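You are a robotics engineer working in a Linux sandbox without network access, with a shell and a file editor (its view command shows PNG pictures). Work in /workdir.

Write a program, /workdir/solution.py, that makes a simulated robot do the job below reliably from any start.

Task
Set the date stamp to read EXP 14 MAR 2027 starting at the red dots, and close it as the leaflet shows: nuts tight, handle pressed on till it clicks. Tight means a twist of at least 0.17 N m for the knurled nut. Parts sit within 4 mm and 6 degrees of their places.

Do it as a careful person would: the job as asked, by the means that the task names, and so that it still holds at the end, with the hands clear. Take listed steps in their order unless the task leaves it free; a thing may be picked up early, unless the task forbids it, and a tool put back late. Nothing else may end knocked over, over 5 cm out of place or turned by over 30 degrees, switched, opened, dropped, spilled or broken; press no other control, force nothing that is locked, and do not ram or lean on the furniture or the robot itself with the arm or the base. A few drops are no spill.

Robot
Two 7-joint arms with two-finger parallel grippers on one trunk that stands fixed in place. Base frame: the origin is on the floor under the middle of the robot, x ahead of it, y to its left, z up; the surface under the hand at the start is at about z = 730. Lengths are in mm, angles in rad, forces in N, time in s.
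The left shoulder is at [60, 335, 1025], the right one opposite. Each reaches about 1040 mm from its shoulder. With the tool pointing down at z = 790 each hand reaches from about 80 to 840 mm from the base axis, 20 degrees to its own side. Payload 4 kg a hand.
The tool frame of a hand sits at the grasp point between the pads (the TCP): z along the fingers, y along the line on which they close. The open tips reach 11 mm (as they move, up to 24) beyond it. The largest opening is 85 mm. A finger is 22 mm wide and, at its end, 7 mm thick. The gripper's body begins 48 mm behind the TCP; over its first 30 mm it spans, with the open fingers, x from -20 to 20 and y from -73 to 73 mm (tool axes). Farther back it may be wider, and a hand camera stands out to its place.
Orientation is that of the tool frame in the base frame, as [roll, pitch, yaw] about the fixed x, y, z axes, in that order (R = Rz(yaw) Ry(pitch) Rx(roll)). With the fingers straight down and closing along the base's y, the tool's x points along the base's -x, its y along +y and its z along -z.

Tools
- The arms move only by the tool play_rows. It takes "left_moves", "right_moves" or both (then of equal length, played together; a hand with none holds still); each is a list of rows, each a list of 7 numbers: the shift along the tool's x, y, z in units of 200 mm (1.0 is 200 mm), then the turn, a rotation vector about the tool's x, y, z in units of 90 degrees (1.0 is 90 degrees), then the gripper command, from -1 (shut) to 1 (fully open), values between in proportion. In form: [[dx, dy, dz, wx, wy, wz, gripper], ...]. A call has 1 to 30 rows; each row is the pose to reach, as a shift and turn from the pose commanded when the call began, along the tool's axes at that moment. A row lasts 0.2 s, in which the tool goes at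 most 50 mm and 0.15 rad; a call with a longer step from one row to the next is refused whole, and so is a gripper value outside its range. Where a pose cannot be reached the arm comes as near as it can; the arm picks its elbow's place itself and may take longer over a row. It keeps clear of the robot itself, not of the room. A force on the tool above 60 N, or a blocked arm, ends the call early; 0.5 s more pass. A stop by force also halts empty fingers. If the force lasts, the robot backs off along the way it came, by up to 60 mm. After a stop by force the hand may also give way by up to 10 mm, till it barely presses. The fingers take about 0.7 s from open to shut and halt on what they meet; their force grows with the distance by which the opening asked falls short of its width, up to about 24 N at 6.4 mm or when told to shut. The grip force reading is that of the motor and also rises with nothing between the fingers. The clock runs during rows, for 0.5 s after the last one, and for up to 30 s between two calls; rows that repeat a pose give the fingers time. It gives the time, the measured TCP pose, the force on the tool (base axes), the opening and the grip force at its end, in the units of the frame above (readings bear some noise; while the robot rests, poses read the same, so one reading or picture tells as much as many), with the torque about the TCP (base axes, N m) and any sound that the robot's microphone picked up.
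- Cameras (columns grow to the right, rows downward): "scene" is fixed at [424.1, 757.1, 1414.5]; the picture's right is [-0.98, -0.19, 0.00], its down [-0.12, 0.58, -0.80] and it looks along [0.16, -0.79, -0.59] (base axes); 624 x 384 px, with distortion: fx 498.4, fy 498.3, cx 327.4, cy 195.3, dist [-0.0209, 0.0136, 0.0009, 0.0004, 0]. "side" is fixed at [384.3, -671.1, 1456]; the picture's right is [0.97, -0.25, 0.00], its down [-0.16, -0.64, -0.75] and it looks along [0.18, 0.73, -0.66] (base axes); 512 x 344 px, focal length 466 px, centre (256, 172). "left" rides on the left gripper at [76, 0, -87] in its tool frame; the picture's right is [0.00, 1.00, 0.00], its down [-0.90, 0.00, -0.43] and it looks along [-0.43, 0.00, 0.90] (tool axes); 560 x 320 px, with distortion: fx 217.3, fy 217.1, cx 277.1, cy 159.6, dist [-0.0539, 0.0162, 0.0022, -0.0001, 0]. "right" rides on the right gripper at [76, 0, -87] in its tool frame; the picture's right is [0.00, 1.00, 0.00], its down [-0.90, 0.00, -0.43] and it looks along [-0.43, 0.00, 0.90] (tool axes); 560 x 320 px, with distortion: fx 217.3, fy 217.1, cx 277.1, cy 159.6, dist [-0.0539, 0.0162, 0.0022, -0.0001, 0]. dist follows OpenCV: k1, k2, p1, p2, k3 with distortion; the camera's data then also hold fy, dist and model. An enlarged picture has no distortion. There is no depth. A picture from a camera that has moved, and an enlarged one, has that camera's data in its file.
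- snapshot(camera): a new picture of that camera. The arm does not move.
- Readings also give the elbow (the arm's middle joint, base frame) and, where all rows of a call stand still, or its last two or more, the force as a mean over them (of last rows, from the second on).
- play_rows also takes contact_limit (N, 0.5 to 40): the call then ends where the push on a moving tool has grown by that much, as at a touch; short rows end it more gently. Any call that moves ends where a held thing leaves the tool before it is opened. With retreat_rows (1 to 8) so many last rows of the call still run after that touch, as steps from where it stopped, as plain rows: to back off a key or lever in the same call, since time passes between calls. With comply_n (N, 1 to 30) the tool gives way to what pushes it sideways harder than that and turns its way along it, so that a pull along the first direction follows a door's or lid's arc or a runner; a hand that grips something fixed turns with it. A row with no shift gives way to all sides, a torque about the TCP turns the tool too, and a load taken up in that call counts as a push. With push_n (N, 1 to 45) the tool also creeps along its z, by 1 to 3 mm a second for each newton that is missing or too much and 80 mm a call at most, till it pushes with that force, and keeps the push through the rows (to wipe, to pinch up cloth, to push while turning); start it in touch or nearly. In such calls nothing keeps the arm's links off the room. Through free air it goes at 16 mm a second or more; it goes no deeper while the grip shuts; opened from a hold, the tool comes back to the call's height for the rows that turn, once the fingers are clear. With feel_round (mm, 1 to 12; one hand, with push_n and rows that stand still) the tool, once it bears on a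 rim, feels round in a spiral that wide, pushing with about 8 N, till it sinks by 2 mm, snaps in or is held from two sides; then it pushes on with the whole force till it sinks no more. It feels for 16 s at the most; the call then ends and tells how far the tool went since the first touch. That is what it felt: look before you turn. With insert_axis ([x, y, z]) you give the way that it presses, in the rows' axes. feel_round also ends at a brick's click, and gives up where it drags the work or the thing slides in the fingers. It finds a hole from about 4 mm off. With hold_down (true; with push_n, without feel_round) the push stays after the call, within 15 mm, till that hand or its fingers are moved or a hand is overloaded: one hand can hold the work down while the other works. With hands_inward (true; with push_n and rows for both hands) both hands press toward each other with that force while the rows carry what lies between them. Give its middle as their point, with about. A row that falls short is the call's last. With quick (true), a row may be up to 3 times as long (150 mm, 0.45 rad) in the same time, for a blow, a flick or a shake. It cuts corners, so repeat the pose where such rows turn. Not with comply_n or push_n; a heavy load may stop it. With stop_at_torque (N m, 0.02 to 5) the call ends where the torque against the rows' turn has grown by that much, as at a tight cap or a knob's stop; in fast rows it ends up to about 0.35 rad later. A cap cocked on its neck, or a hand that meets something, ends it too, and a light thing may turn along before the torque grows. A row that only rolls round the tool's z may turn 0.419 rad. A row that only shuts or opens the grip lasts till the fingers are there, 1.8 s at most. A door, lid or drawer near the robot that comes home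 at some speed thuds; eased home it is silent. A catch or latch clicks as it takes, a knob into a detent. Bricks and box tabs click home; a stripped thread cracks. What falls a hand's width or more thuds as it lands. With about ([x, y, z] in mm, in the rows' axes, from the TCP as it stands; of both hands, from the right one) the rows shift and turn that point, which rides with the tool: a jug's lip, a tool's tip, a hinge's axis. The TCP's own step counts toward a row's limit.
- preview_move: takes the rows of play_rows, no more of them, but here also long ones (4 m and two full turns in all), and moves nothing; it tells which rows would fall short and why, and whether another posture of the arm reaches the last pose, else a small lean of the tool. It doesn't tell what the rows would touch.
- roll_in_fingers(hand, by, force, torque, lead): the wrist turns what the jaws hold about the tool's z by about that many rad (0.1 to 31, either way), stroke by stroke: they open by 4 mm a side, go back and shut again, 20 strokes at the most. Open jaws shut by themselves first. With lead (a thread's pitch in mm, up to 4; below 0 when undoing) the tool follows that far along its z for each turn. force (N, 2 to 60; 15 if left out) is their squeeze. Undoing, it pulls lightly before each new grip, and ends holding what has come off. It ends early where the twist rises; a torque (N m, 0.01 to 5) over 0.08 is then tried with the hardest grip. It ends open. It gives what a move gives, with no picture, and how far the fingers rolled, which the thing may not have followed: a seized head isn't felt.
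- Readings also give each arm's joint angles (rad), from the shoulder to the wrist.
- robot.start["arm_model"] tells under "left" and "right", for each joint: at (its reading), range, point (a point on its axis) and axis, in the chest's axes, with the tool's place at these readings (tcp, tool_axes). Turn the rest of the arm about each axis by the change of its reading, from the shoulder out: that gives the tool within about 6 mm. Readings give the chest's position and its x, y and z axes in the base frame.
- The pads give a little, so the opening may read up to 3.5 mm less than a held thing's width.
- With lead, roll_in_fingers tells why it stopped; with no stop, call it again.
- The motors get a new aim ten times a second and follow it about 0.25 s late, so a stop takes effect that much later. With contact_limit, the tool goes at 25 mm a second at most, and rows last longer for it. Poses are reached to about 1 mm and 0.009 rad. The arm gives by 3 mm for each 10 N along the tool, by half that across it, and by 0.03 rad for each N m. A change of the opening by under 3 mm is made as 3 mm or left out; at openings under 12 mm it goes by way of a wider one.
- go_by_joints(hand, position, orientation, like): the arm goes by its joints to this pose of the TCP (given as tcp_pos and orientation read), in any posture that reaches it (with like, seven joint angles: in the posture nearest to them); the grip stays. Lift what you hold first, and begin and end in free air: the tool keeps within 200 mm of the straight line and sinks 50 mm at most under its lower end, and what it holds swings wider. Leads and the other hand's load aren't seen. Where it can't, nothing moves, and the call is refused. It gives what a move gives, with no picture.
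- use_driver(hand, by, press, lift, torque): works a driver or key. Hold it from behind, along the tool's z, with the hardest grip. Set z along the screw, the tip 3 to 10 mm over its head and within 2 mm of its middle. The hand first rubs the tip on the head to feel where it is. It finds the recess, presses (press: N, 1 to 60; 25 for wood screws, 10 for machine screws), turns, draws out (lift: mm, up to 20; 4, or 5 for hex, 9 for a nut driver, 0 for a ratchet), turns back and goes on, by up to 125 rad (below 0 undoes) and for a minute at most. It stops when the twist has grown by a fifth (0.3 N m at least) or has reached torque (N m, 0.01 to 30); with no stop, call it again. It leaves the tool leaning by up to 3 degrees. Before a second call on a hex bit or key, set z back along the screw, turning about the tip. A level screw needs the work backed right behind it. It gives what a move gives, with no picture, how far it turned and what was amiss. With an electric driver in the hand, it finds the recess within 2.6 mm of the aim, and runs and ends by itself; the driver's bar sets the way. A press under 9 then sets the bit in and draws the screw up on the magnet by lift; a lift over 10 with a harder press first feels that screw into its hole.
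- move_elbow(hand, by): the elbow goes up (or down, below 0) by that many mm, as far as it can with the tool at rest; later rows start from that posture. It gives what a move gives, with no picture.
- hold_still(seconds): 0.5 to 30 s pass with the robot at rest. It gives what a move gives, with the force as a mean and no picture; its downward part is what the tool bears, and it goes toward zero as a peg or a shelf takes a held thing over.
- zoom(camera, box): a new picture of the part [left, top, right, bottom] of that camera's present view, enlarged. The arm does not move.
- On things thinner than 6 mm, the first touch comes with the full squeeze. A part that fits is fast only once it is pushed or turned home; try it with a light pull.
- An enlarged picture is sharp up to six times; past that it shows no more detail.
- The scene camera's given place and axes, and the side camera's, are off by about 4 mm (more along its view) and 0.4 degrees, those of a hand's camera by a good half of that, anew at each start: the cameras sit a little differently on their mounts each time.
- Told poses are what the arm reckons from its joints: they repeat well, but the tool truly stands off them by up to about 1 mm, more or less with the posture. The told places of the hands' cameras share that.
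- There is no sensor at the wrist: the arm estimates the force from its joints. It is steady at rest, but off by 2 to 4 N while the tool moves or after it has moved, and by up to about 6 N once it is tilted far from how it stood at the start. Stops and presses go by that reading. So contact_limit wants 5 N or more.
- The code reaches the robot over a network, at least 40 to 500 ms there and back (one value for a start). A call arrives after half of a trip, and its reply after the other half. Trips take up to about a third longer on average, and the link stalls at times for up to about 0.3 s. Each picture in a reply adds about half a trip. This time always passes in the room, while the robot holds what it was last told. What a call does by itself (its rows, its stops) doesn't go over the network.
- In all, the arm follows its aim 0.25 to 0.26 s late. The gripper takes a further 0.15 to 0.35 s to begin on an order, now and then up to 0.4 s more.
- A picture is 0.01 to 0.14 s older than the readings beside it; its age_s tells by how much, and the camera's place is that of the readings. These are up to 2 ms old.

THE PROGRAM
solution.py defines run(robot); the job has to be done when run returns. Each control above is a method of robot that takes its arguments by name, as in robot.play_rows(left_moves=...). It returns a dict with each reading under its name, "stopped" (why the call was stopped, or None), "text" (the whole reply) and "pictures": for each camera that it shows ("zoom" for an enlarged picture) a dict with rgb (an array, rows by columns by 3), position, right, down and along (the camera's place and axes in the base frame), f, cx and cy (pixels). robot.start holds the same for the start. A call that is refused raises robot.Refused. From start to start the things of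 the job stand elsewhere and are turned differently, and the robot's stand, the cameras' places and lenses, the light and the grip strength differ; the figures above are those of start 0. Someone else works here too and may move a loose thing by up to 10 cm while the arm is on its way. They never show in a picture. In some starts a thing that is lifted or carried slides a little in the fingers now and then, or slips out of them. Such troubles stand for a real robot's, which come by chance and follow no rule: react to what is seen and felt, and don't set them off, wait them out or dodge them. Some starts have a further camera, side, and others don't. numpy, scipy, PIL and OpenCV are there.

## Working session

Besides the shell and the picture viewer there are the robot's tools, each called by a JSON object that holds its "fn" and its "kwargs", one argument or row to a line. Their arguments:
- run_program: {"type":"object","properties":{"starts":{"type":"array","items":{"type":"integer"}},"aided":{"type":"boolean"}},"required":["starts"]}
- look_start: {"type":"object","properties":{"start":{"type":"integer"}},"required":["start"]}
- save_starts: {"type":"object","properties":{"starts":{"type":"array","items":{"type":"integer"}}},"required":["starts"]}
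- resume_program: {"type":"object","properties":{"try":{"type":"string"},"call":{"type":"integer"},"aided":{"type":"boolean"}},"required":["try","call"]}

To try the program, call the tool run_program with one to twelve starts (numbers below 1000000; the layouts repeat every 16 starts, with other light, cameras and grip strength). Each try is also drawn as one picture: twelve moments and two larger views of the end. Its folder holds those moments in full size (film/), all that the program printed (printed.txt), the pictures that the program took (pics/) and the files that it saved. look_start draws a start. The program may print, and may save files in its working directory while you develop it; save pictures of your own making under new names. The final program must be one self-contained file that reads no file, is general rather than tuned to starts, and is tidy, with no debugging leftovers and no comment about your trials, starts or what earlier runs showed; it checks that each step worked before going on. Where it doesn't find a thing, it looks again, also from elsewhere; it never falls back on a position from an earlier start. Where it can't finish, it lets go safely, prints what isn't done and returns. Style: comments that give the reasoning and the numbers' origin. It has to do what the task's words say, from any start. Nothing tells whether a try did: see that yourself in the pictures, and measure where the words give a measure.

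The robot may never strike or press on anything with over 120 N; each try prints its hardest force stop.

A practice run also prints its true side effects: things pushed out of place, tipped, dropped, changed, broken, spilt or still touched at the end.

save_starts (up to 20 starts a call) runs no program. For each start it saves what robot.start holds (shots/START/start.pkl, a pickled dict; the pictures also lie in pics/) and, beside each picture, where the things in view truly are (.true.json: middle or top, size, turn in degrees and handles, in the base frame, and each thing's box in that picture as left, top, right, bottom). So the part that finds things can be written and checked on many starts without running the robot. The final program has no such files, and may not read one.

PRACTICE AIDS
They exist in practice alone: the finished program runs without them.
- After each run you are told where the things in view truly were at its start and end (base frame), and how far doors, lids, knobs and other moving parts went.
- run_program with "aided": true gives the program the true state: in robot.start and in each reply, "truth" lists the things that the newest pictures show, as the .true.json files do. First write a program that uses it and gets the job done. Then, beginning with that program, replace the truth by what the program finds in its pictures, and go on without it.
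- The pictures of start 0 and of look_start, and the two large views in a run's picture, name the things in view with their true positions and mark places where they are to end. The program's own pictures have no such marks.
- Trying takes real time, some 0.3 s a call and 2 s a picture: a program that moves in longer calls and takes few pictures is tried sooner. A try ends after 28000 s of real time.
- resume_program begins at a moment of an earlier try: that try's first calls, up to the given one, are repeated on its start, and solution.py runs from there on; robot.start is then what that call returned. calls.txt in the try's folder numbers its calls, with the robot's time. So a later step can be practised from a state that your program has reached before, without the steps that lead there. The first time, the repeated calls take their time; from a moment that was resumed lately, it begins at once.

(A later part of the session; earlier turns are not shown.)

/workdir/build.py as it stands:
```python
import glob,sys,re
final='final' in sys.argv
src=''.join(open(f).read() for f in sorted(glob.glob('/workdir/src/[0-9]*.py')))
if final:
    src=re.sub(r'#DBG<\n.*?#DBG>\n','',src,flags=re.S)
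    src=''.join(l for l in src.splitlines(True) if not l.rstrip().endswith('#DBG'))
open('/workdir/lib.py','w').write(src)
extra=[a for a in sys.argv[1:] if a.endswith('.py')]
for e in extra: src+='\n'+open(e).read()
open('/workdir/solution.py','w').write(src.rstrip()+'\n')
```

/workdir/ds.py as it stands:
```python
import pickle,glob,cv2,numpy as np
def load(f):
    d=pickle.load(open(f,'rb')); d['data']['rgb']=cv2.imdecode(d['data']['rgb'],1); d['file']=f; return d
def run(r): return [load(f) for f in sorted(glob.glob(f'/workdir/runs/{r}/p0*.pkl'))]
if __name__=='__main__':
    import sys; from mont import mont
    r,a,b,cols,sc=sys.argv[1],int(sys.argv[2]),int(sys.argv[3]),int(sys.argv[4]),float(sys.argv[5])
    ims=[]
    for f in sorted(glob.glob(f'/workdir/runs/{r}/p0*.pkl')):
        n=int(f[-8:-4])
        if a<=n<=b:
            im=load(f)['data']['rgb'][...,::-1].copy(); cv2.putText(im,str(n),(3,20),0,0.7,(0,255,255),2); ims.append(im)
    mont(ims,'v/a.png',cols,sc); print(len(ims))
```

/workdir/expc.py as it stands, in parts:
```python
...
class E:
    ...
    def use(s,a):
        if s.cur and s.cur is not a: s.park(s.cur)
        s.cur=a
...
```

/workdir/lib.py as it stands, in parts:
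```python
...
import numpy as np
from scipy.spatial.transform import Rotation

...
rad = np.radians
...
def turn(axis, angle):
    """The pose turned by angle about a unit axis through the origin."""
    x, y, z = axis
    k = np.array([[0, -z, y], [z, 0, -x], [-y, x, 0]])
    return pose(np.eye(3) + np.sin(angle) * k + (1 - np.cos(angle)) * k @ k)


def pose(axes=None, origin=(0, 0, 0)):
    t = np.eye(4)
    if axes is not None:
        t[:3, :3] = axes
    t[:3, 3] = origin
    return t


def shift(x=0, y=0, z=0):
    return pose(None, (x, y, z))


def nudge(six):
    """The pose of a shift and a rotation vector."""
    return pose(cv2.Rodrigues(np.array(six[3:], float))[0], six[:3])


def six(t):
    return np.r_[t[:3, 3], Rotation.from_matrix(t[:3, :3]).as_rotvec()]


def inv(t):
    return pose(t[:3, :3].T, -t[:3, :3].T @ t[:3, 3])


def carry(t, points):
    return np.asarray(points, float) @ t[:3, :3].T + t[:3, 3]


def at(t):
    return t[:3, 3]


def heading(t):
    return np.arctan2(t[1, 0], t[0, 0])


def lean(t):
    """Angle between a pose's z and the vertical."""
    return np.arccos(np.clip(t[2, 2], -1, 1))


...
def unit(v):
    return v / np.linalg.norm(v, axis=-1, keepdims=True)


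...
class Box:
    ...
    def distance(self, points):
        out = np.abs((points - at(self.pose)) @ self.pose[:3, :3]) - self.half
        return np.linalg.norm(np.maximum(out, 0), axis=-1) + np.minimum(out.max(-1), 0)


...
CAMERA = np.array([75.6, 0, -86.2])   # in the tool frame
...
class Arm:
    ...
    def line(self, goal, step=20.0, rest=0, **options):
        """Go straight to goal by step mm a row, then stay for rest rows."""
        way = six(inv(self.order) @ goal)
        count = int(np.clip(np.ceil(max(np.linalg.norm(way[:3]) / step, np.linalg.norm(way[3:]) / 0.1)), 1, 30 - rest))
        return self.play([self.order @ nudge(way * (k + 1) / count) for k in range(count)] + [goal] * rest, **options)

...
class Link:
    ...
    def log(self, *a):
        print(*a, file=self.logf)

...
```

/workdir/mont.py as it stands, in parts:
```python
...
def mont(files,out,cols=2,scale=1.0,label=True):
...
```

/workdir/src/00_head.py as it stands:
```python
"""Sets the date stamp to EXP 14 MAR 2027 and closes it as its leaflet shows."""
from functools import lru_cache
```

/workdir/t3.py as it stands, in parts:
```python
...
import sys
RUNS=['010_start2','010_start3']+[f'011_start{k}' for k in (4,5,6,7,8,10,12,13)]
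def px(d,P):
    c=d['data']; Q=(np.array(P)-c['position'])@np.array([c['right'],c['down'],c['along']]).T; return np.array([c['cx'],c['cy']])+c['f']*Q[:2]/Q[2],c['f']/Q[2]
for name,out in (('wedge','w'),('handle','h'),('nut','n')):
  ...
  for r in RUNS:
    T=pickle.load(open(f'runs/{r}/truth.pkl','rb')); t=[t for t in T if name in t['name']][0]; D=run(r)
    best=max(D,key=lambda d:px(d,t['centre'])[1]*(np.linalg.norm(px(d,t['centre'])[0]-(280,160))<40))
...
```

View /workdir/v/a.png

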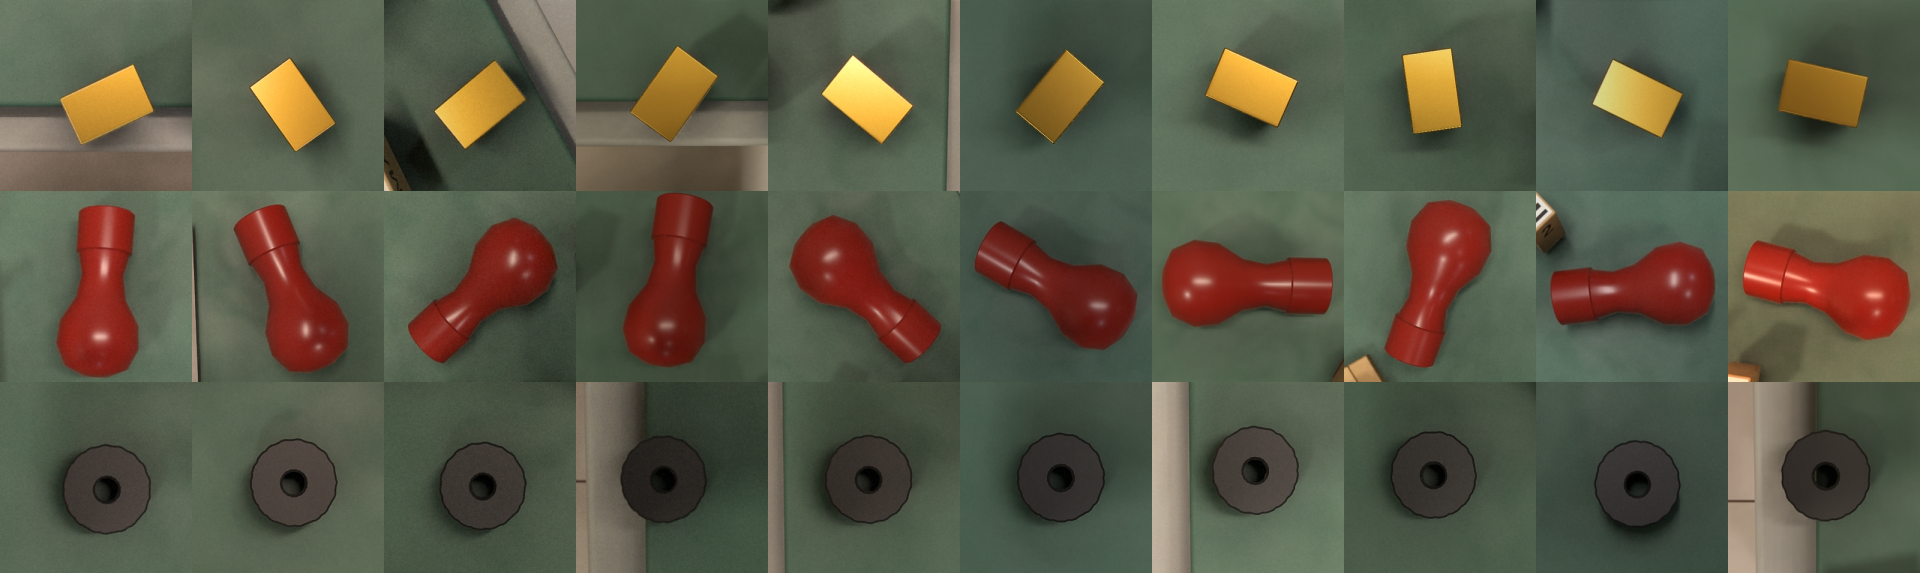

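```bash
cd /workdir && cat > t4.py <<'E'
from ds import *; from lib import *
import matplotlib; matplotlib.use('Agg'); import matplotlib.pyplot as plt
RUNS=['010_start2','010_start3']+[f'011_start{k}' for k in (4,5,6,7,8,10,12,13)]
def px(d,P):
    c=d['data']; Q=(np.array(P,float)-c['position'])@np.array([c['right'],c['down'],c['along']]).T; return np.array([c['cx'],c['cy']])+c['f']*Q[...,:2]/Q[...,2:]
S={k:[] for k in 'mat brass red nut white wood all'.split()}
rng=np.random.default_rng(0)
for r in RUNS:
    T=pickle.load(open(f'runs/{r}/truth.pkl','rb'))
    for d in run(r)[2:]:
        im=cv2.GaussianBlur(d['data']['rgb'].astype(np.float32),(0,0),1); lg=np.log(im+4)
        Fq=np.dstack([lg[...,0]-lg[...,1],lg[...,2]-lg[...,1],lg[...,1]])
        m=(Fq[...,0]<-0.02)&(Fq[...,1]<0.05)&(im[...,1]>40)
        if m.mean()<0.1: print(r,d['file'][-9:],m.mean()); continue
        Fq=Fq-np.median(Fq[m],0)
        S['mat'].append(Fq[m][rng.integers(0,m.sum(),30)])
        S['all'].append(Fq.reshape(-1,3)[rng.integers(0,320*560,200)])
        def add(k,P):
            u=px(d,P).round().astype(int); u=u[(u>2).all(1)&(u<(557,317)).all(1)]; S[k].append(Fq[u[:,1],u[:,0]])
        for t in T:
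            B=shift(*t['centre'])@turn(Z,rad(t['yaw'])); n=t['name']
            if 'wedge' in n: add('brass',carry(B,rng.uniform(-1,1,(10,3))*(2.5,6,0)+(0,0,14)))
            if 'handle' in n: add('red',carry(B,rng.uniform(-1,1,(10,3))*(4,4,0)))
            if 'nut' in n: a=rng.uniform(0,7,10); add('nut',carry(B,np.c_[7.5*np.cos(a),7.5*np.sin(a),0*a+6.5]))
            if 'block' in n and t['tilt']==0:
                add('white',carry(B,rng.uniform(-1,1,(3,3))*(3,7,0)+(0,0,16.5)))
                for N,h in ((X,t['size'][0]/2),(-X,t['size'][0]/2),(Y,11),(-Y,11)):
                    P=carry(B,N*h); v=unit(np.array(d['data']['position'])-P)
                    if v@B[:3,:3]@N>0.35: add('wood',carry(B,N*h+rng.uniform(-1,1,(5,3))*(0,0,4)))
fig,ax=plt.subplots(1,2,figsize=(18,8))
for k,c in zip('all mat brass red nut white wood'.split(),('0.8','g','gold','r','k','c','peru')):
    A=np.vstack(S[k]); ax[0].plot(A[:,0],A[:,1],'.',ms=2,c=c); ax[1].plot(A[:,0],A[:,2],'.',ms=2,c=c); print(k,np.percentile(A,[5,50,95],axis=0).T.round(2).tolist())
for a in ax: a.grid()
plt.tight_layout(); plt.savefig('v/a.png',dpi=80)
E
python3 build.py; python3 t4.py
```

```text
Traceback (most recent call last):
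  File "/workdir/t4.py", line 2, in <module>
    import matplotlib; matplotlib.use('Agg'); import matplotlib.pyplot as plt
    ^^^^^^^^^^^^^^^^^
ModuleNotFoundError: No module named 'matplotlib'
```

View /workdir/v/a.png

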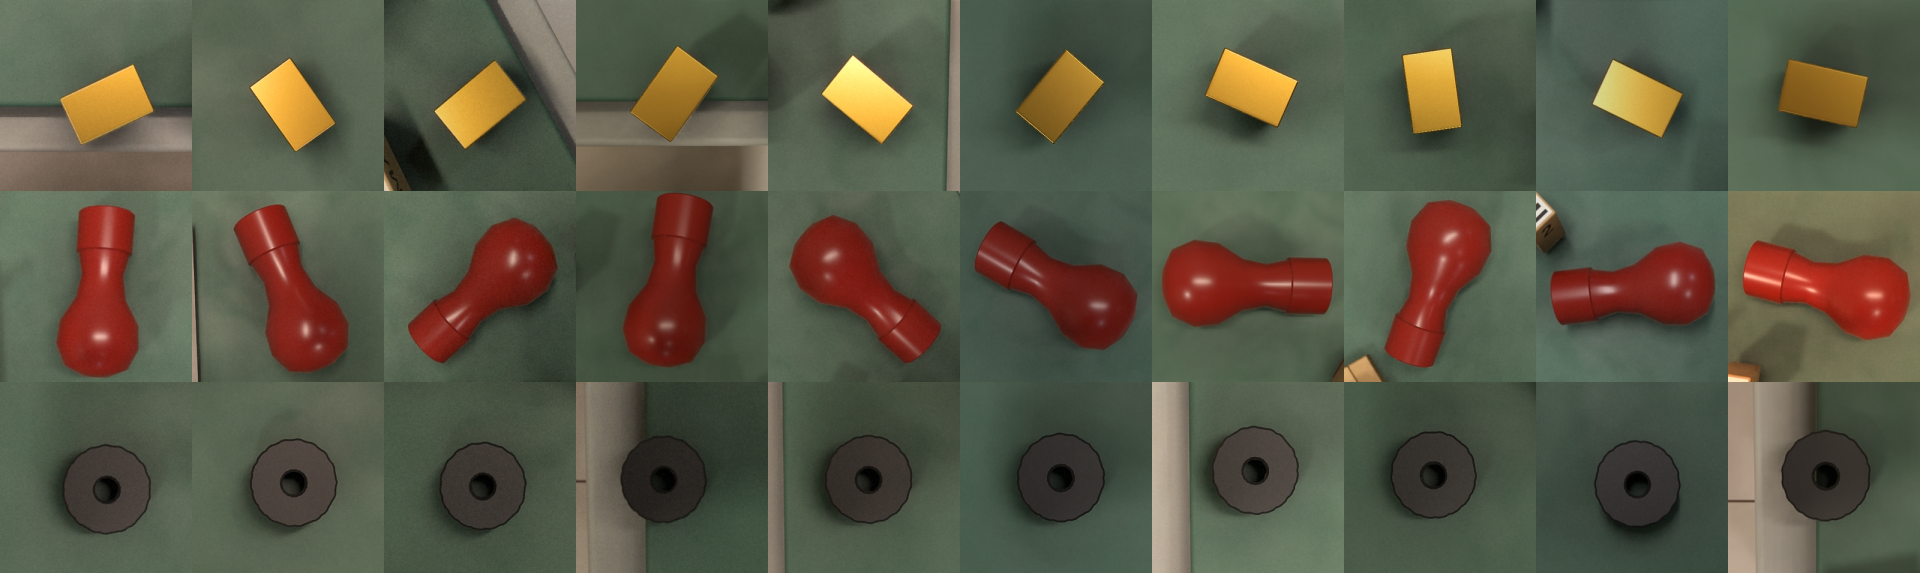

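```bash
cd /workdir && sed -i '/matplotlib/d; /^fig,ax/,$d' t4.py && cat >> t4.py <<'E'
M=np.full((700,1400,3),255,np.uint8)
for v in np.arange(-2,2.1,0.5):
    for o in (0,700):
        x=int(o+100+v*280); y=int(300-v*190)
        if o<=x<o+700: cv2.line(M,(x,0),(x,700),(230,230,230)); cv2.putText(M,str(v),(x,690),0,0.4,0)
        cv2.line(M,(o,y),(o+700,y),(230,230,230)); cv2.putText(M,str(v),(o,y),0,0.4,0)
for k,c in zip('all mat brass red nut white wood'.split(),((190,190,190),(0,160,0),(0,215,255),(0,0,255),(0,0,0),(255,200,0),(160,60,160))):
    A=np.vstack(S[k]); print(k,np.percentile(A,[5,50,95],axis=0).T.astype(float).round(2).tolist())
    for o,j in ((0,1),(700,2)):
        x=np.clip(o+100+A[:,0]*280,o,o+698).astype(int); y=np.clip(300-A[:,j]*190,0,698).astype(int); M[y,x]=c
        if k!='all': M[y+1,x]=c; M[y,x+1]=c
cv2.imwrite('v/a.png',M)
E
python3 t4.py
```

```text
Traceback (most recent call last):
  File "/workdir/t4.py", line 16, in <module>
    S['all'].append(Fq.reshape(-1,3)[rng.integers(0,320*560,200)])
                    ~~~~~~~~~~~~~~~~^^^^^^^^^^^^^^^^^^^^^^^^^^^^^
IndexError: index 178700 is out of bounds for axis 0 with size 178080
```

View /workdir/v/a.png

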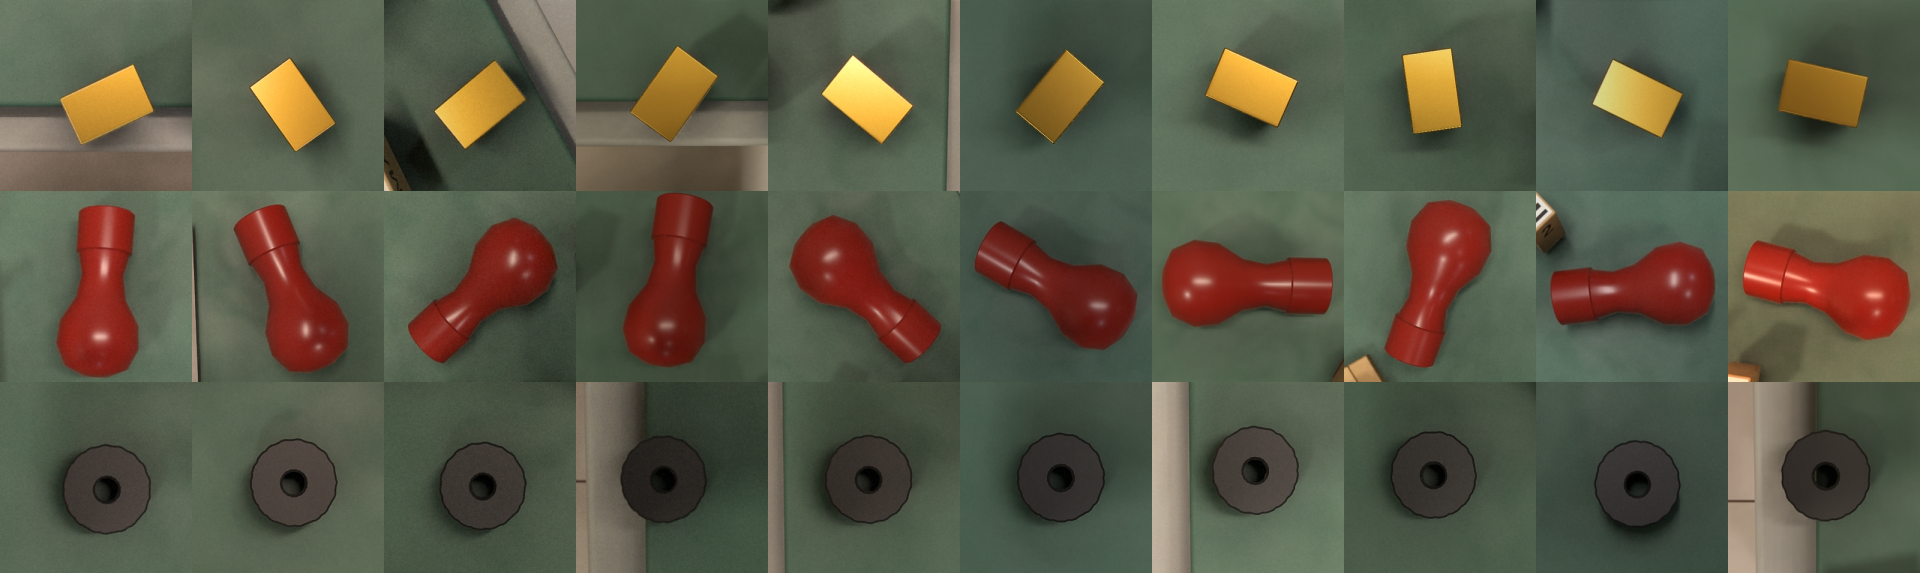

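```bash
cd /workdir && sed -i 's/320\*560/m.size/; s/(557,317)/(550,310)/' t4.py && python3 t4.py
```

```text
011_start13 p0008.pkl 0.06387017070979335
011_start13 p0009.pkl 5.0539083557951484e-05
011_start13 p0029.pkl 0.09039195867026056
011_start13 p0031.pkl 0.016515049415992814
011_start13 p0033.pkl 0.05490229110512129
011_start13 p0035.pkl 0.07730795148247978
011_start13 p0073.pkl 0.09059973045822102
011_start13 p0074.pkl 0.046911500449236296
011_start13 p0076.pkl 0.06921046720575022
011_start13 p0077.pkl 0.059012803234501345
011_start13 p0078.pkl 0.012477538185085355
011_start13 p0081.pkl 0.05151055705300989
011_start13 p0084.pkl 0.06804806828391734
011_start13 p0086.pkl 0.08187893081761007
011_start13 p0087.pkl 0.04904537286612758
all [[-0.03, 0.01, 0.33], [-0.04, 0.0, 0.11], [-0.45, 0.02, 0.55]]
mat [[-0.04, 0.0, 0.06], [-0.02, 0.0, 0.03], [-0.29, -0.0, 0.12]]
brass [[0.19, 0.47, 0.53], [-0.92, -0.83, -0.1], [-0.15, 0.26, 0.78]]
red [[0.93, 1.36, 1.54], [-0.14, -0.06, 0.09], [-1.24, -0.96, -0.42]]
nut [[0.23, 0.26, 0.28], [0.1, 0.12, 0.14], [-0.75, -0.5, -0.31]]
white [[0.2, 0.26, 0.3], [0.03, 0.07, 0.12], [-0.61, 0.49, 0.79]]
wood [[0.32, 0.41, 0.48], [-0.39, -0.31, -0.23], [-0.83, -0.47, -0.17]]
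```

View /workdir/v/a.png

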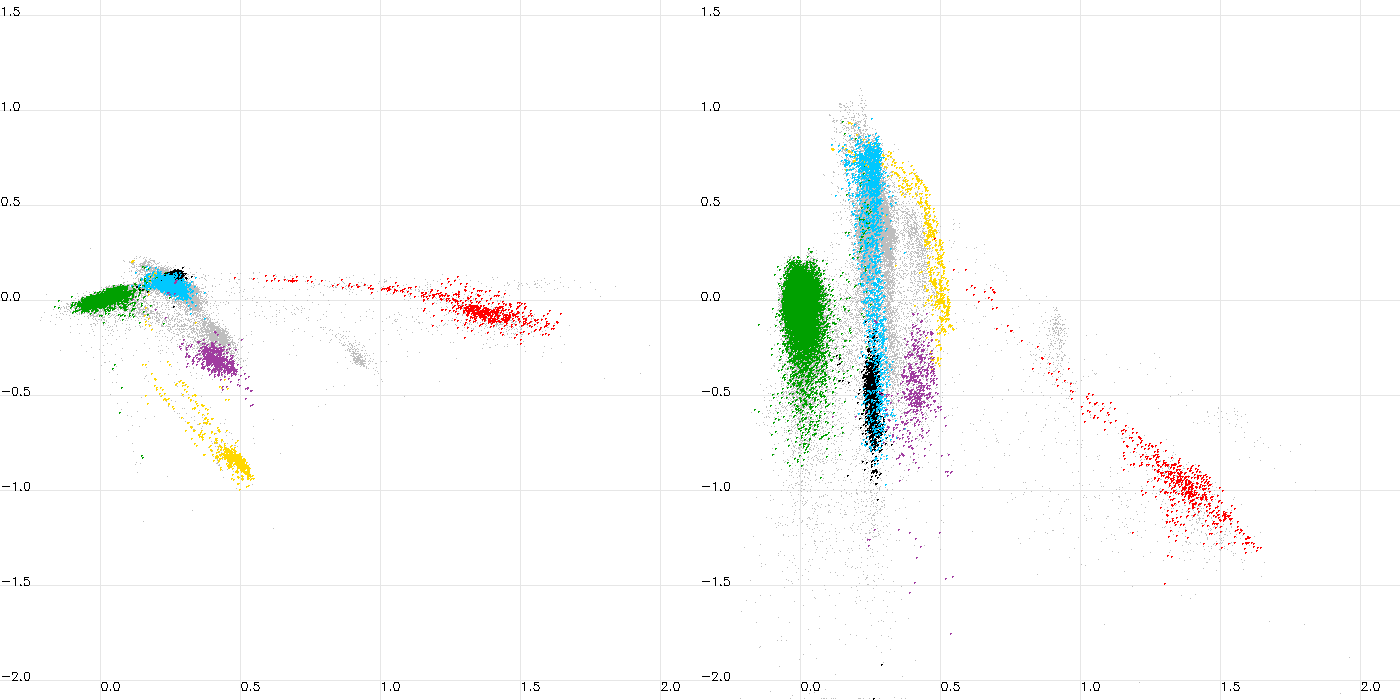

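```bash
cd /workdir && cp v/a.png v/sc.png && python3 - <<'E'
from ds import *; from mont import mont
mont([load(f'runs/011_start13/p00{n:02d}.pkl')['data']['rgb'][...,::-1] for n in (7,8,9,29,31,33,12,16)],'v/b.png',4,0.6)
E
```

```text
(no output)
```

View /workdir/v/b.png

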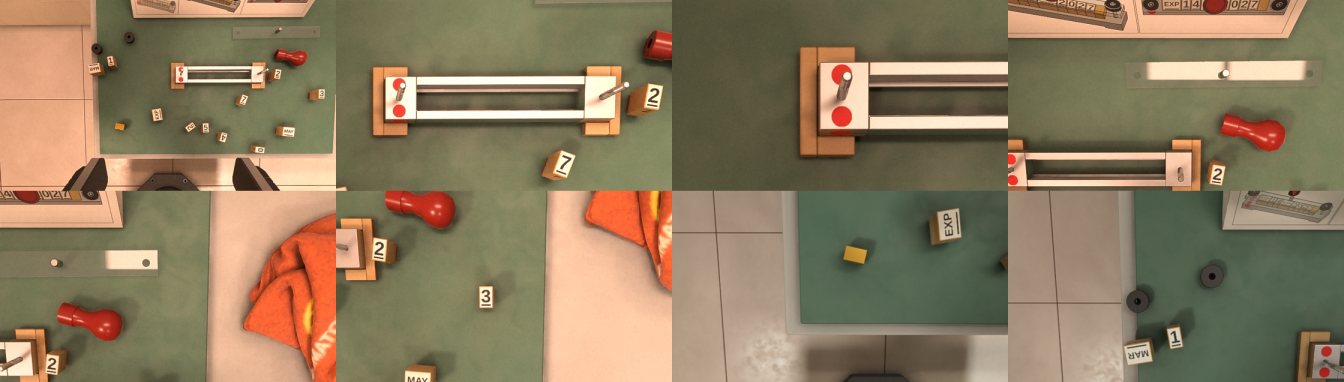

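```bash
cd /workdir && cat > src/40_picture.py <<'E'


# ---------------------------------------------------------------- pictures

def ramp(value, low, high):
    """-1 at low, 1 at high, straight in between."""
    return np.clip(2 * (value - low) / (high - low) - 1, -1, 1)


class Picture:
    """An enlarged (so undistorted) picture from a hand's camera."""

    def __init__(self, data, arm):
        self.arm, self.tool = arm, arm.now
        self.told = pose(Rotation.from_matrix(np.array([data["right"], data["down"], data["along"]]).T).as_matrix(),
                         data["position"])
        self.f, self.centre = data["f"], np.array([data["cx"], data["cy"]])
        self.rgb = cv2.GaussianBlur(data["rgb"].astype(np.float32), (0, 0), 0.9)
        self.size = np.array(self.rgb.shape[1::-1])

    @property
    def camera(self):
        return self.told @ self.arm.mount

    def pixels(self, points):
        seen = carry(inv(self.camera), points)
        return self.centre + self.f * seen[..., :2] / np.maximum(seen[..., 2:], 1)

    def point(self, pixels, z):
        """Where the rays through these pixels meet the height z."""
        rays = np.insert((pixels - self.centre) / self.f, 2, 1, axis=-1) @ self.camera[:3, :3].T
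        return at(self.camera) + rays * (z - self.camera[2, 3]) / np.minimum(rays[..., 2:], -1e-3)

    def scale(self, point):
        """Pixels per mm at a point."""
        return self.f / carry(inv(self.camera), point)[..., 2]

    def inside(self, points, margin=3):
        pixels = self.pixels(points)
        return ((pixels > margin) & (pixels < self.size - margin)).all(-1)

    def shows(self, points, margin=3):
        """Which points lie in the picture and above the fingers, which rise from its lower edge."""
        x, _, z = np.moveaxis(carry(inv(self.tool), points) - CAMERA, -1, 0)
        return self.inside(points, margin) & (-x < 0.53 * z)      # the tips' corners stand at 0.58

    @staticmethod
    def sample(image, pixels):
        flat = pixels.reshape(-1, pixels.shape[-2], 2).astype(np.float32)
        values = cv2.remap(image, flat[..., 0], flat[..., 1], cv2.INTER_LINEAR, borderMode=cv2.BORDER_CONSTANT)
        return values.reshape(pixels.shape[:-1] + image.shape[2:])

    @cached_property
    def tones(self):
        """Redness, blueness and brightness as logarithms against the green mat, which takes out the
        camera's colour cast and exposure. The mat is the greenest large area."""
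        r, g, b = np.moveaxis(np.log(self.rgb + 4), -1, 0)
        tones = np.dstack([r - g, b - g, g])
        lit = tones[::4, ::4][g[::4, ::4] > np.log(30)]
        other = lit[:, :2].max(1)
        mat = np.median(lit[other <= np.percentile(other, 8)], 0)
        for _ in range(4):
            mat = np.median(lit[np.abs(lit - mat)[:, :2].sum(1) < 0.12], 0)
        return tones - mat
E
sed -i 's/from functools import lru_cache/from functools import cached_property, lru_cache/' src/00_head.py
cat >> ds.py <<'E'
RUNS=['010_start2','010_start3']+[f'011_start{k}' for k in (4,5,6,7,8,10,12,13)]
class FA:
    def __init__(s,name,mount=None): s.name=name; s.mount=np.eye(4) if mount is None else mount
def pic(d,arm=None):
    import lib
    a=arm or FA(d['hand'],d['mount']); a.now=d['tool']; p=lib.Picture(d['data'],a); p.raw=d['data']['rgb']; p.file=d['file']; p.n=int(d['file'][-8:-4]); p.truth=d['truth']; p.opening=d['opening']; return p
def truth(r): return pickle.load(open(f'/workdir/runs/{r}/truth.pkl','rb'))
E
python3 build.py; cat > t5.py <<'E'
from ds import *; from lib import *; from mont import mont
ims=[]
for r in RUNS[::2]+RUNS[-1:]:
    t=[t for t in truth(r) if 'plate' in t['name']][0]; P=[pic(d) for d in run(r)]
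    B=shift(*t['centre'][:2],748)@turn(Z,rad(t['yaw']))
    P=[p for p in P[4:16] if p.inside(carry(B,[(60,0,0),(-60,0,0)]),5).all()]
    p=P[0]; T=p.tones
    ims+=[p.raw[...,::-1]]+[cv2.cvtColor(np.clip(128+k*cv2.GaussianBlur(x,(0,0),1),0,255).astype(np.uint8),8) for x,k in((T[...,0],900),(T[...,1],1500),(T[...,2],400))]
mont(ims,'v/a.png',4,0.7)
E
python3 t5.py
```

```text
Traceback (most recent call last):
  File "/workdir/t5.py", line 7, in <module>
    p=P[0]; T=p.tones
      ~^^^
IndexError: list index out of range
```

View /workdir/v/a.png

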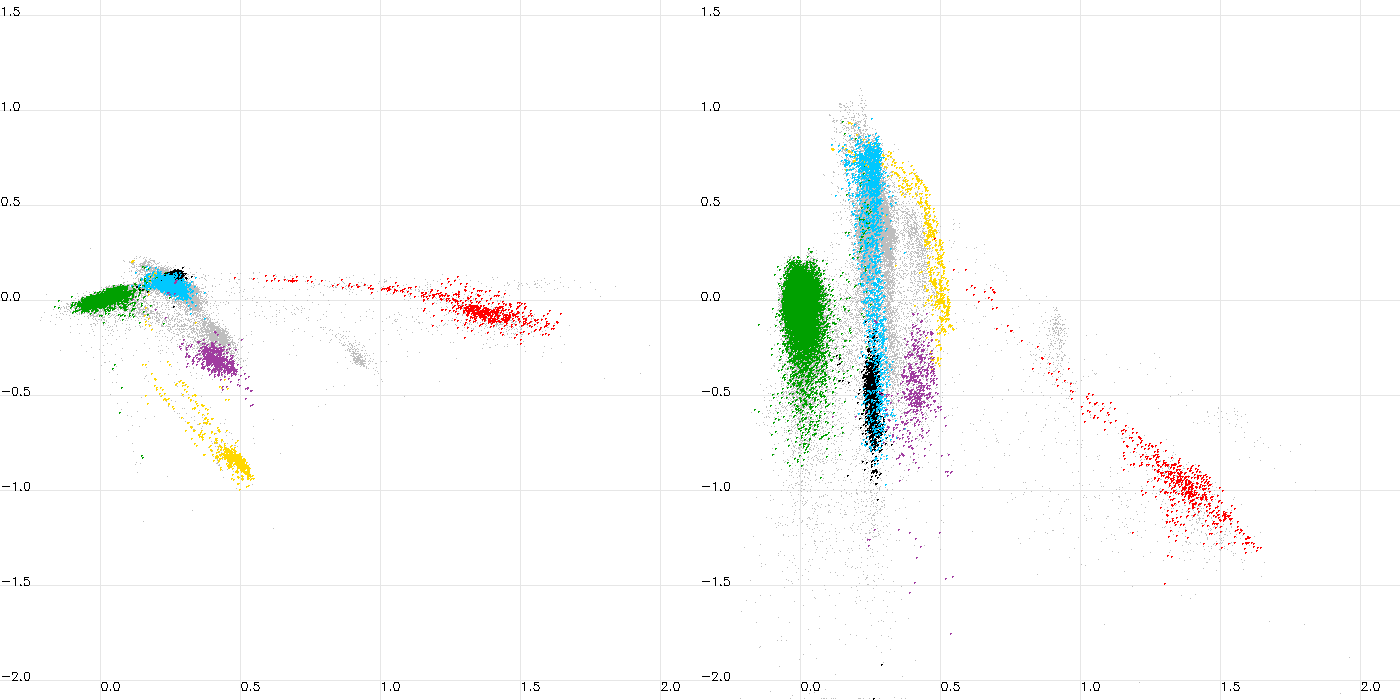

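```bash
cd /workdir && sed -i 's/for p in P\[4:16\] if/for p in P[4:] if/' t5.py && python3 t5.py && echo ok
```

```text
ok
```

View /workdir/v/a.png

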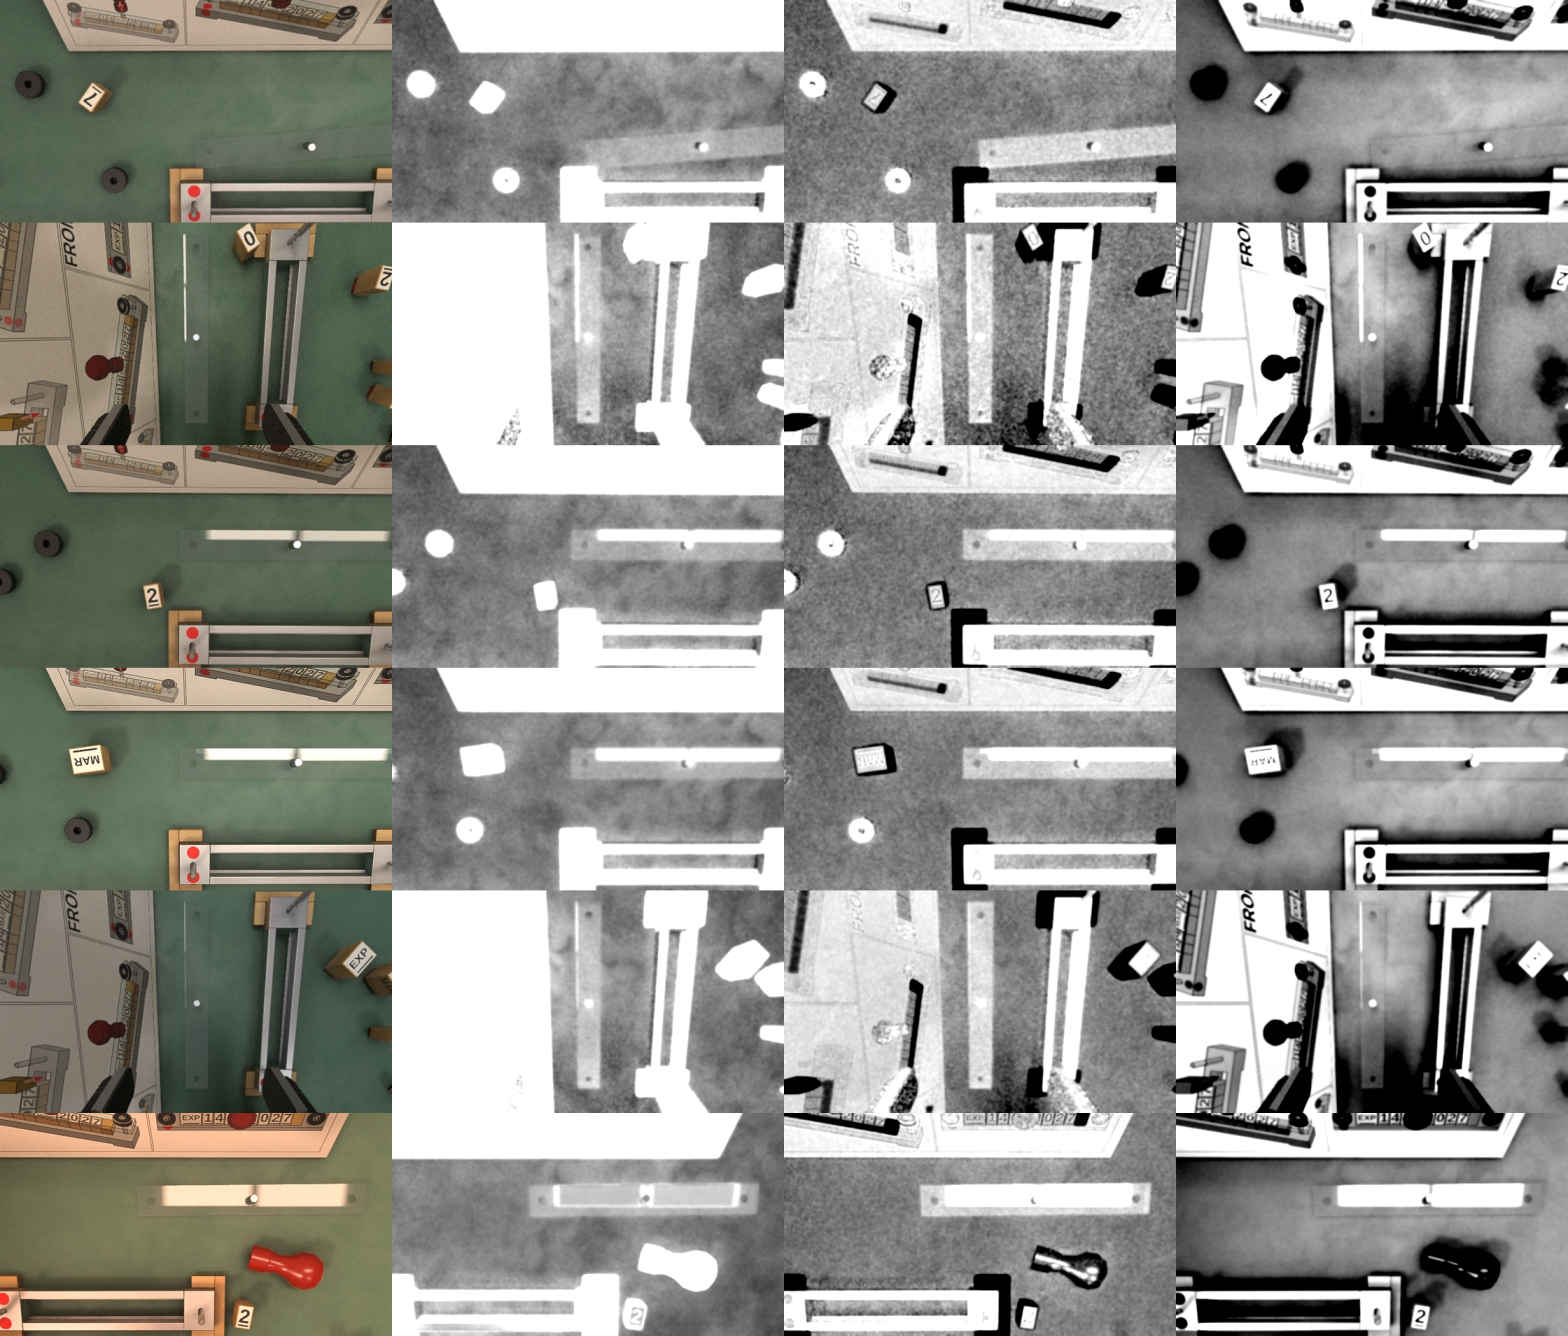

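```bash
cd /workdir && cat > src/45_fitting.py <<'E'


# ---------------------------------------------------------------- fitting models to pictures
# Each fit starts from a guess and varies it by a shift and a rotation vector about the guess's origin.
# spread gives the six likely sizes of that change (0 holds one fixed), along the given axes.

def varied(guess, axes, changes):
    """The guess under one change of six numbers, or under each of many."""
    changes = np.asarray(changes, float)
    result = np.broadcast_to(guess, changes.shape[:-1] + (4, 4)).copy()
    result[..., :3, :3] = Rotation.from_rotvec(changes[..., 3:] @ axes.T).as_matrix() @ guess[:3, :3]
    result[..., :3, 3] += changes[..., :3] @ axes.T
    return result


def fit_edges(pictures, edges, guess, spread, reaches, axes=np.eye(3), hiders=(), calibrate=None):
    """Lay a model's edges on the pictures' colour edges, looking ever less far (reaches, mm) for them.
    If calibrate is an arm, the mount of its camera is fitted too.
    Returns the pose and the share of the edges in view that lie within 0.5 mm."""
    spread = np.r_[spread, MOUNT_ERROR if calibrate else []]
    mount = six(calibrate.mount) / MOUNT_ERROR if calibrate else []
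    x = np.r_[np.zeros(6), mount]

    def misses(x):
        if calibrate:
            calibrate.mount = nudge((x * spread)[6:])
        t = varied(guess, axes, (x * spread)[:6])
        return np.concatenate([((picture.pixels(carry(t, points)) - found) * across).sum(1)
                               for picture, points, found, across in matches])

    for reach in reaches:
        now = varied(guess, axes, (x * spread)[:6])
        matches = [(picture, *picture.match(edges, now, reach, hiders)) for picture in pictures]
        if sum(len(match[1]) for match in matches) < 12:
            return guess, 0.0
        # neighbouring points of an edge share their error, so each counts as if it were 2 mm off
        x = least_squares(lambda x: np.r_[misses(x) / 2, x], x, loss="cauchy", f_scale=max(0.08, reach / 8)).x
    return varied(guess, axes, (x * spread)[:6]), np.mean(np.abs(misses(x)) < 0.5)
E
cat >> src/40_picture.py <<'E'

    def hidden(self, points, boxes):
        """Which points have one of these boxes in the 45 mm between them and the camera."""
        sight = points[:, None] + unit(at(self.camera) - points)[:, None] * np.arange(3, 46, 3)[:, None]
        return np.any([(box.distance(sight) < 1).any(1) for box in boxes] + [np.zeros(len(points), bool)], 0)

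    def match(self, edges, t, reach, hiders):
        """For the edge points in view (rows of place and direction), the strongest colour step across
        each, within reach mm. Returns the points, the pixels found and the way across in mm per pixel."""
        points = carry(t, edges[:, :3])
        keep = self.inside(points, 6) & ~self.hidden(points, hiders)
        if not keep.any():
            return np.zeros((0, 3)), np.zeros((0, 2)), np.zeros((0, 2))
        edges, scale, pixels = edges[keep], self.scale(points[keep]), self.pixels(points[keep])
        along = unit(self.pixels(carry(t, edges[:, :3] + 0.1 * edges[:, 3:])) - pixels)
        across = along[:, ::-1] * (1, -1)
        far = np.ceil(max(2, reach * scale.mean())) + 1
        steps = np.arange(-far, far + 0.1, 0.5)
        lines = pixels[:, None] + steps[:, None] * across[:, None]
        colours = sum(self.sample(self.rgb, lines + k * along[:, None]) for k in (-1.5, 0, 1.5))
        rise = np.linalg.norm(colours[:, 2:] - colours[:, :-2], axis=2)
        peak = np.clip(rise.argmax(1), 1, len(steps) - 4)
        before, top, after = (rise[np.arange(len(peak)), peak + k] for k in (-1, 0, 1))
        between = np.clip((before - after) / np.minimum(2 * (before - 2 * top + after), -1e-6), -1, 1)
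        return edges[:, :3], pixels + (steps[peak + 1] + between / 2)[:, None] * across, across / scale[:, None]
E
sed -i 's/^from scipy.spatial/from scipy.optimize import least_squares\nfrom scipy.spatial/' src/00_head.py
sed -i 's|^CAMERA_TILT.*|&\nMOUNT_ERROR = np.array([2, 2, 4, 0.005, 0.005, 0.005])   # how far its told pose is off, by the task|' src/30_arm.py
cat > src/20_parts.py <<'E'


# ---------------------------------------------------------------- the stamp

def straight(a, b, count):
    """Points along an edge, as rows of place and direction."""
    a, b = np.array(a, float), np.array(b, float)
    return np.c_[a + np.outer(np.arange(count) + 0.5, b - a) / count, np.tile(unit(b - a), (count, 1))]


def circle(middle, radius, count):
    angle = np.arange(count) * 2 * np.pi / count
    out = np.c_[np.cos(angle), np.sin(angle), 0 * angle]
    return np.c_[middle + radius * out, np.cross(Z, out)]


def rectangle(x, y, z, step):
    corners = np.array([(-x, -y, z), (x, -y, z), (x, y, z), (-x, y, z)])
    return np.vstack([straight(a + unit(b - a), b - unit(b - a), int(np.linalg.norm(b - a) / step))
                      for a, b in zip(corners, np.roll(corners, -1, 0))])


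STUDS, STUD_TOP = (-94.0, 94.0), 41.5
FRAME_EDGES = np.vstack([
    rectangle(106.45, 19.12, 0, 4), rectangle(78.2, 12.14, 0, 4),
    *(straight((-76, y, -12), (76, y, -12), 24) for y in (-8.56, 8.56)),
    *(circle((-94.1, y, 0), 5.95, 20) for y in (-12, 12)),
    *(circle((x, 0, STUD_TOP), 1.96, 12) for x in STUDS)])
E
python3 build.py; cat > t6.py <<'E'
from ds import *; from lib import *
import time
FR={3:(575,45,0),4:(575,45,0),11:(575,45,0)}
for st in (3,11,4):
    S=pickle.load(open(f'runs/007_start{st}/shots.pkl','rb'))
    for h in ('left','right'):
        a=FA(h); P=[]
        for hand,(p,R),d in [s for s in S if s[0]==h][:-5]:
            a.now=pose(R,p); P.append(Picture(d,a))
        g=shift(575,45,760); t0=time.time()
        F,q=fit_edges(P,FRAME_EDGES,g,(5,5,5,0,0,.05),(5,3,2,1,1,.7),calibrate=a)
        print(st,h,len(P),at(F).round(2),np.degrees(heading(F)).round(2),round(q,2),(six(a.mount)*(1,1,1,1e3,1e3,1e3)).round(2),round(time.time()-t0,1))
        if st==3 and h=='left':
            for p in P: print('   ',at(p.tool).round(),np.degrees(heading(p.tool)).round(),np.degrees(np.pi-lean(p.tool)).round(),round(p.f),end=' '); f,q=fit_edges([p],FRAME_EDGES,F,(1,1,0,0,0,.005),(1,.7)); print((at(f)-at(F)).round(2),round(q,2))
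E
python3 t6.py
```

```text
Traceback (most recent call last):
  File "/workdir/t6.py", line 11, in <module>
    F,q=fit_edges(P,FRAME_EDGES,g,(5,5,5,0,0,.05),(5,3,2,1,1,.7),calibrate=a)
        ~~~~~~~~~^^^^^^^^^^^^^^^^^^^^^^^^^^^^^^^^^^^^^^^^^^^^^^^^^^^^^^^^^^^^
  File "/workdir/lib.py", line 474, in fit_edges
    x = least_squares(lambda x: np.r_[misses(x) / 2, x], x, loss="cauchy", f_scale=max(0.08, reach / 8)).x
        ^^^^^^^^^^^^^
NameError: name 'least_squares' is not defined
```

```bash
cd /workdir && head -12 src/10_geometry.py && cat > src/00_head.py <<'E'
"""Sets the date stamp to EXP 14 MAR 2027 and closes it as its leaflet shows."""
from functools import cached_property, lru_cache

import cv2
import numpy as np
from scipy.optimize import least_squares
from scipy.spatial.transform import Rotation
E
sed -i '/^import \|^from /d' src/10_geometry.py && python3 build.py && head -14 lib.py && python3 t6.py
```

```text
import cv2
import numpy as np
from scipy.spatial.transform import Rotation

X, Y, Z = np.eye(3)
rad = np.radians


class Trouble(Exception):
    """A step did not work; the message says which."""


"""Sets the date stamp to EXP 14 MAR 2027 and closes it as its leaflet shows."""
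from functools import cached_property, lru_cache

import cv2
import numpy as np
from scipy.optimize import least_squares
from scipy.spatial.transform import Rotation

X, Y, Z = np.eye(3)
rad = np.radians


class Trouble(Exception):
    """A step did not work; the message says which."""
3 left 27 [575.11  45.36 760.64] 0.09 0.9 [-2.09 -1.3   0.11  2.87  1.04 -2.83] 0.4
    [575.  43. 995.] -90.0 0.0 534 [ 0.39 -0.18  0.  ] 0.86
    [575.  43. 995.] -90.0 0.0 1264 [0.04 0.02 0.  ] 0.96
    [575.  43. 995.] -90.0 0.0 1264 [-0.07 -0.    0.  ] 0.97
    [576.  74. 868.] -90.0 0.0 318 [ 0.02 -0.07  0.  ] 0.8
    [576.  74. 868.] -90.0 0.0 826 [-0.08 -0.    0.  ] 0.86
    [576.  74. 868.] -90.0 0.0 827 [-0.14  0.18  0.  ] 0.91
    [505.  69. 888.] -90.0 0.0 348 [ 0.18 -0.06  0.  ] 0.85
    [505.  69. 888.] -90.0 0.0 927 [0.21 0.14 0.  ] 0.86
    [505.  69. 888.] -90.0 0.0 890 [0.04 0.12 0.  ] 0.99
    [625.  70. 887.] -90.0 0.0 348 [ 0.3  -0.18  0.  ] 0.82
    [625.  70. 887.] -90.0 0.0 888 [-0.13 -0.08  0.  ] 0.93
    [625.  70. 887.] -90.0 0.0 923 [0.08 0.12 0.  ] 0.91
    [538.  89. 902.] -50.0 10.0 384 [0.04 0.03 0.  ] 0.95
    [538.  89. 902.] -50.0 10.0 1013 [-0.17  0.03  0.  ] 0.99
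    [538.  89. 902.] -50.0 10.0 961 [-0.21  0.13  0.  ] 0.99
    [506.  45. 897.] -0.0 15.0 383 [ 0.03 -0.    0.  ] 0.94
    [506.  45. 897.] -0.0 15.0 1024 [-0.18 -0.13  0.  ] 0.95
    [506.  45. 897.] -0.0 15.0 983 [-0.02 -0.08  0.  ] 1.0
    [498.  45. 987.] 0.0 15.0 528 [0.04 0.03 0.  ] 0.93
    [498.  45. 987.] 0.0 15.0 1300 [-0.16 -0.1   0.  ] 0.99
    [498.  45. 987.] 0.0 15.0 1222 [-0.28 -0.08  0.  ] 0.98
    [523. -17. 890.] 50.0 20.0 384 [0.03 0.03 0.  ] 0.93
    [523. -17. 890.] 50.0 20.0 1028 [-0.07 -0.17  0.  ] 0.91
    [523. -17. 890.] 50.0 20.0 964 [-0.   -0.18  0.  ] 0.97
    [575. -20. 851.] 90.0 20.0 318 [0.05 0.16 0.  ] 0.94
    [575. -20. 851.] 90.0 20.0 824 [-0.05 -0.03  0.  ] 0.96
    [575. -20. 851.] 90.0 20.0 823 [-0.04  0.07  0.  ] 0.9
3 right 24 [576.47  45.   759.3 ] 0.05 0.92 [-1.96 -1.83  7.54  0.65  0.96 -4.04] 0.5
11 left 27 [575.03  45.42 760.96] -0.01 0.9 [ 0.4   1.91 -3.04  0.59  0.74  4.9 ] 0.4
11 right 24 [574.48  45.18 762.12] 0.12 0.95 [-2.53 -0.58 -1.05  0.12  1.86 -0.25] 0.4
4 left 27 [574.9  44.8 759.4] 0.11 0.89 [ 0.23 -2.82 -0.16 -3.51 -1.98  1.46] 0.5
4 right 24 [574.8   44.83 759.31] -0.26 0.93 [-0.31 -0.28 -4.72 -1.24 -1.67  2.86] 0.4
```

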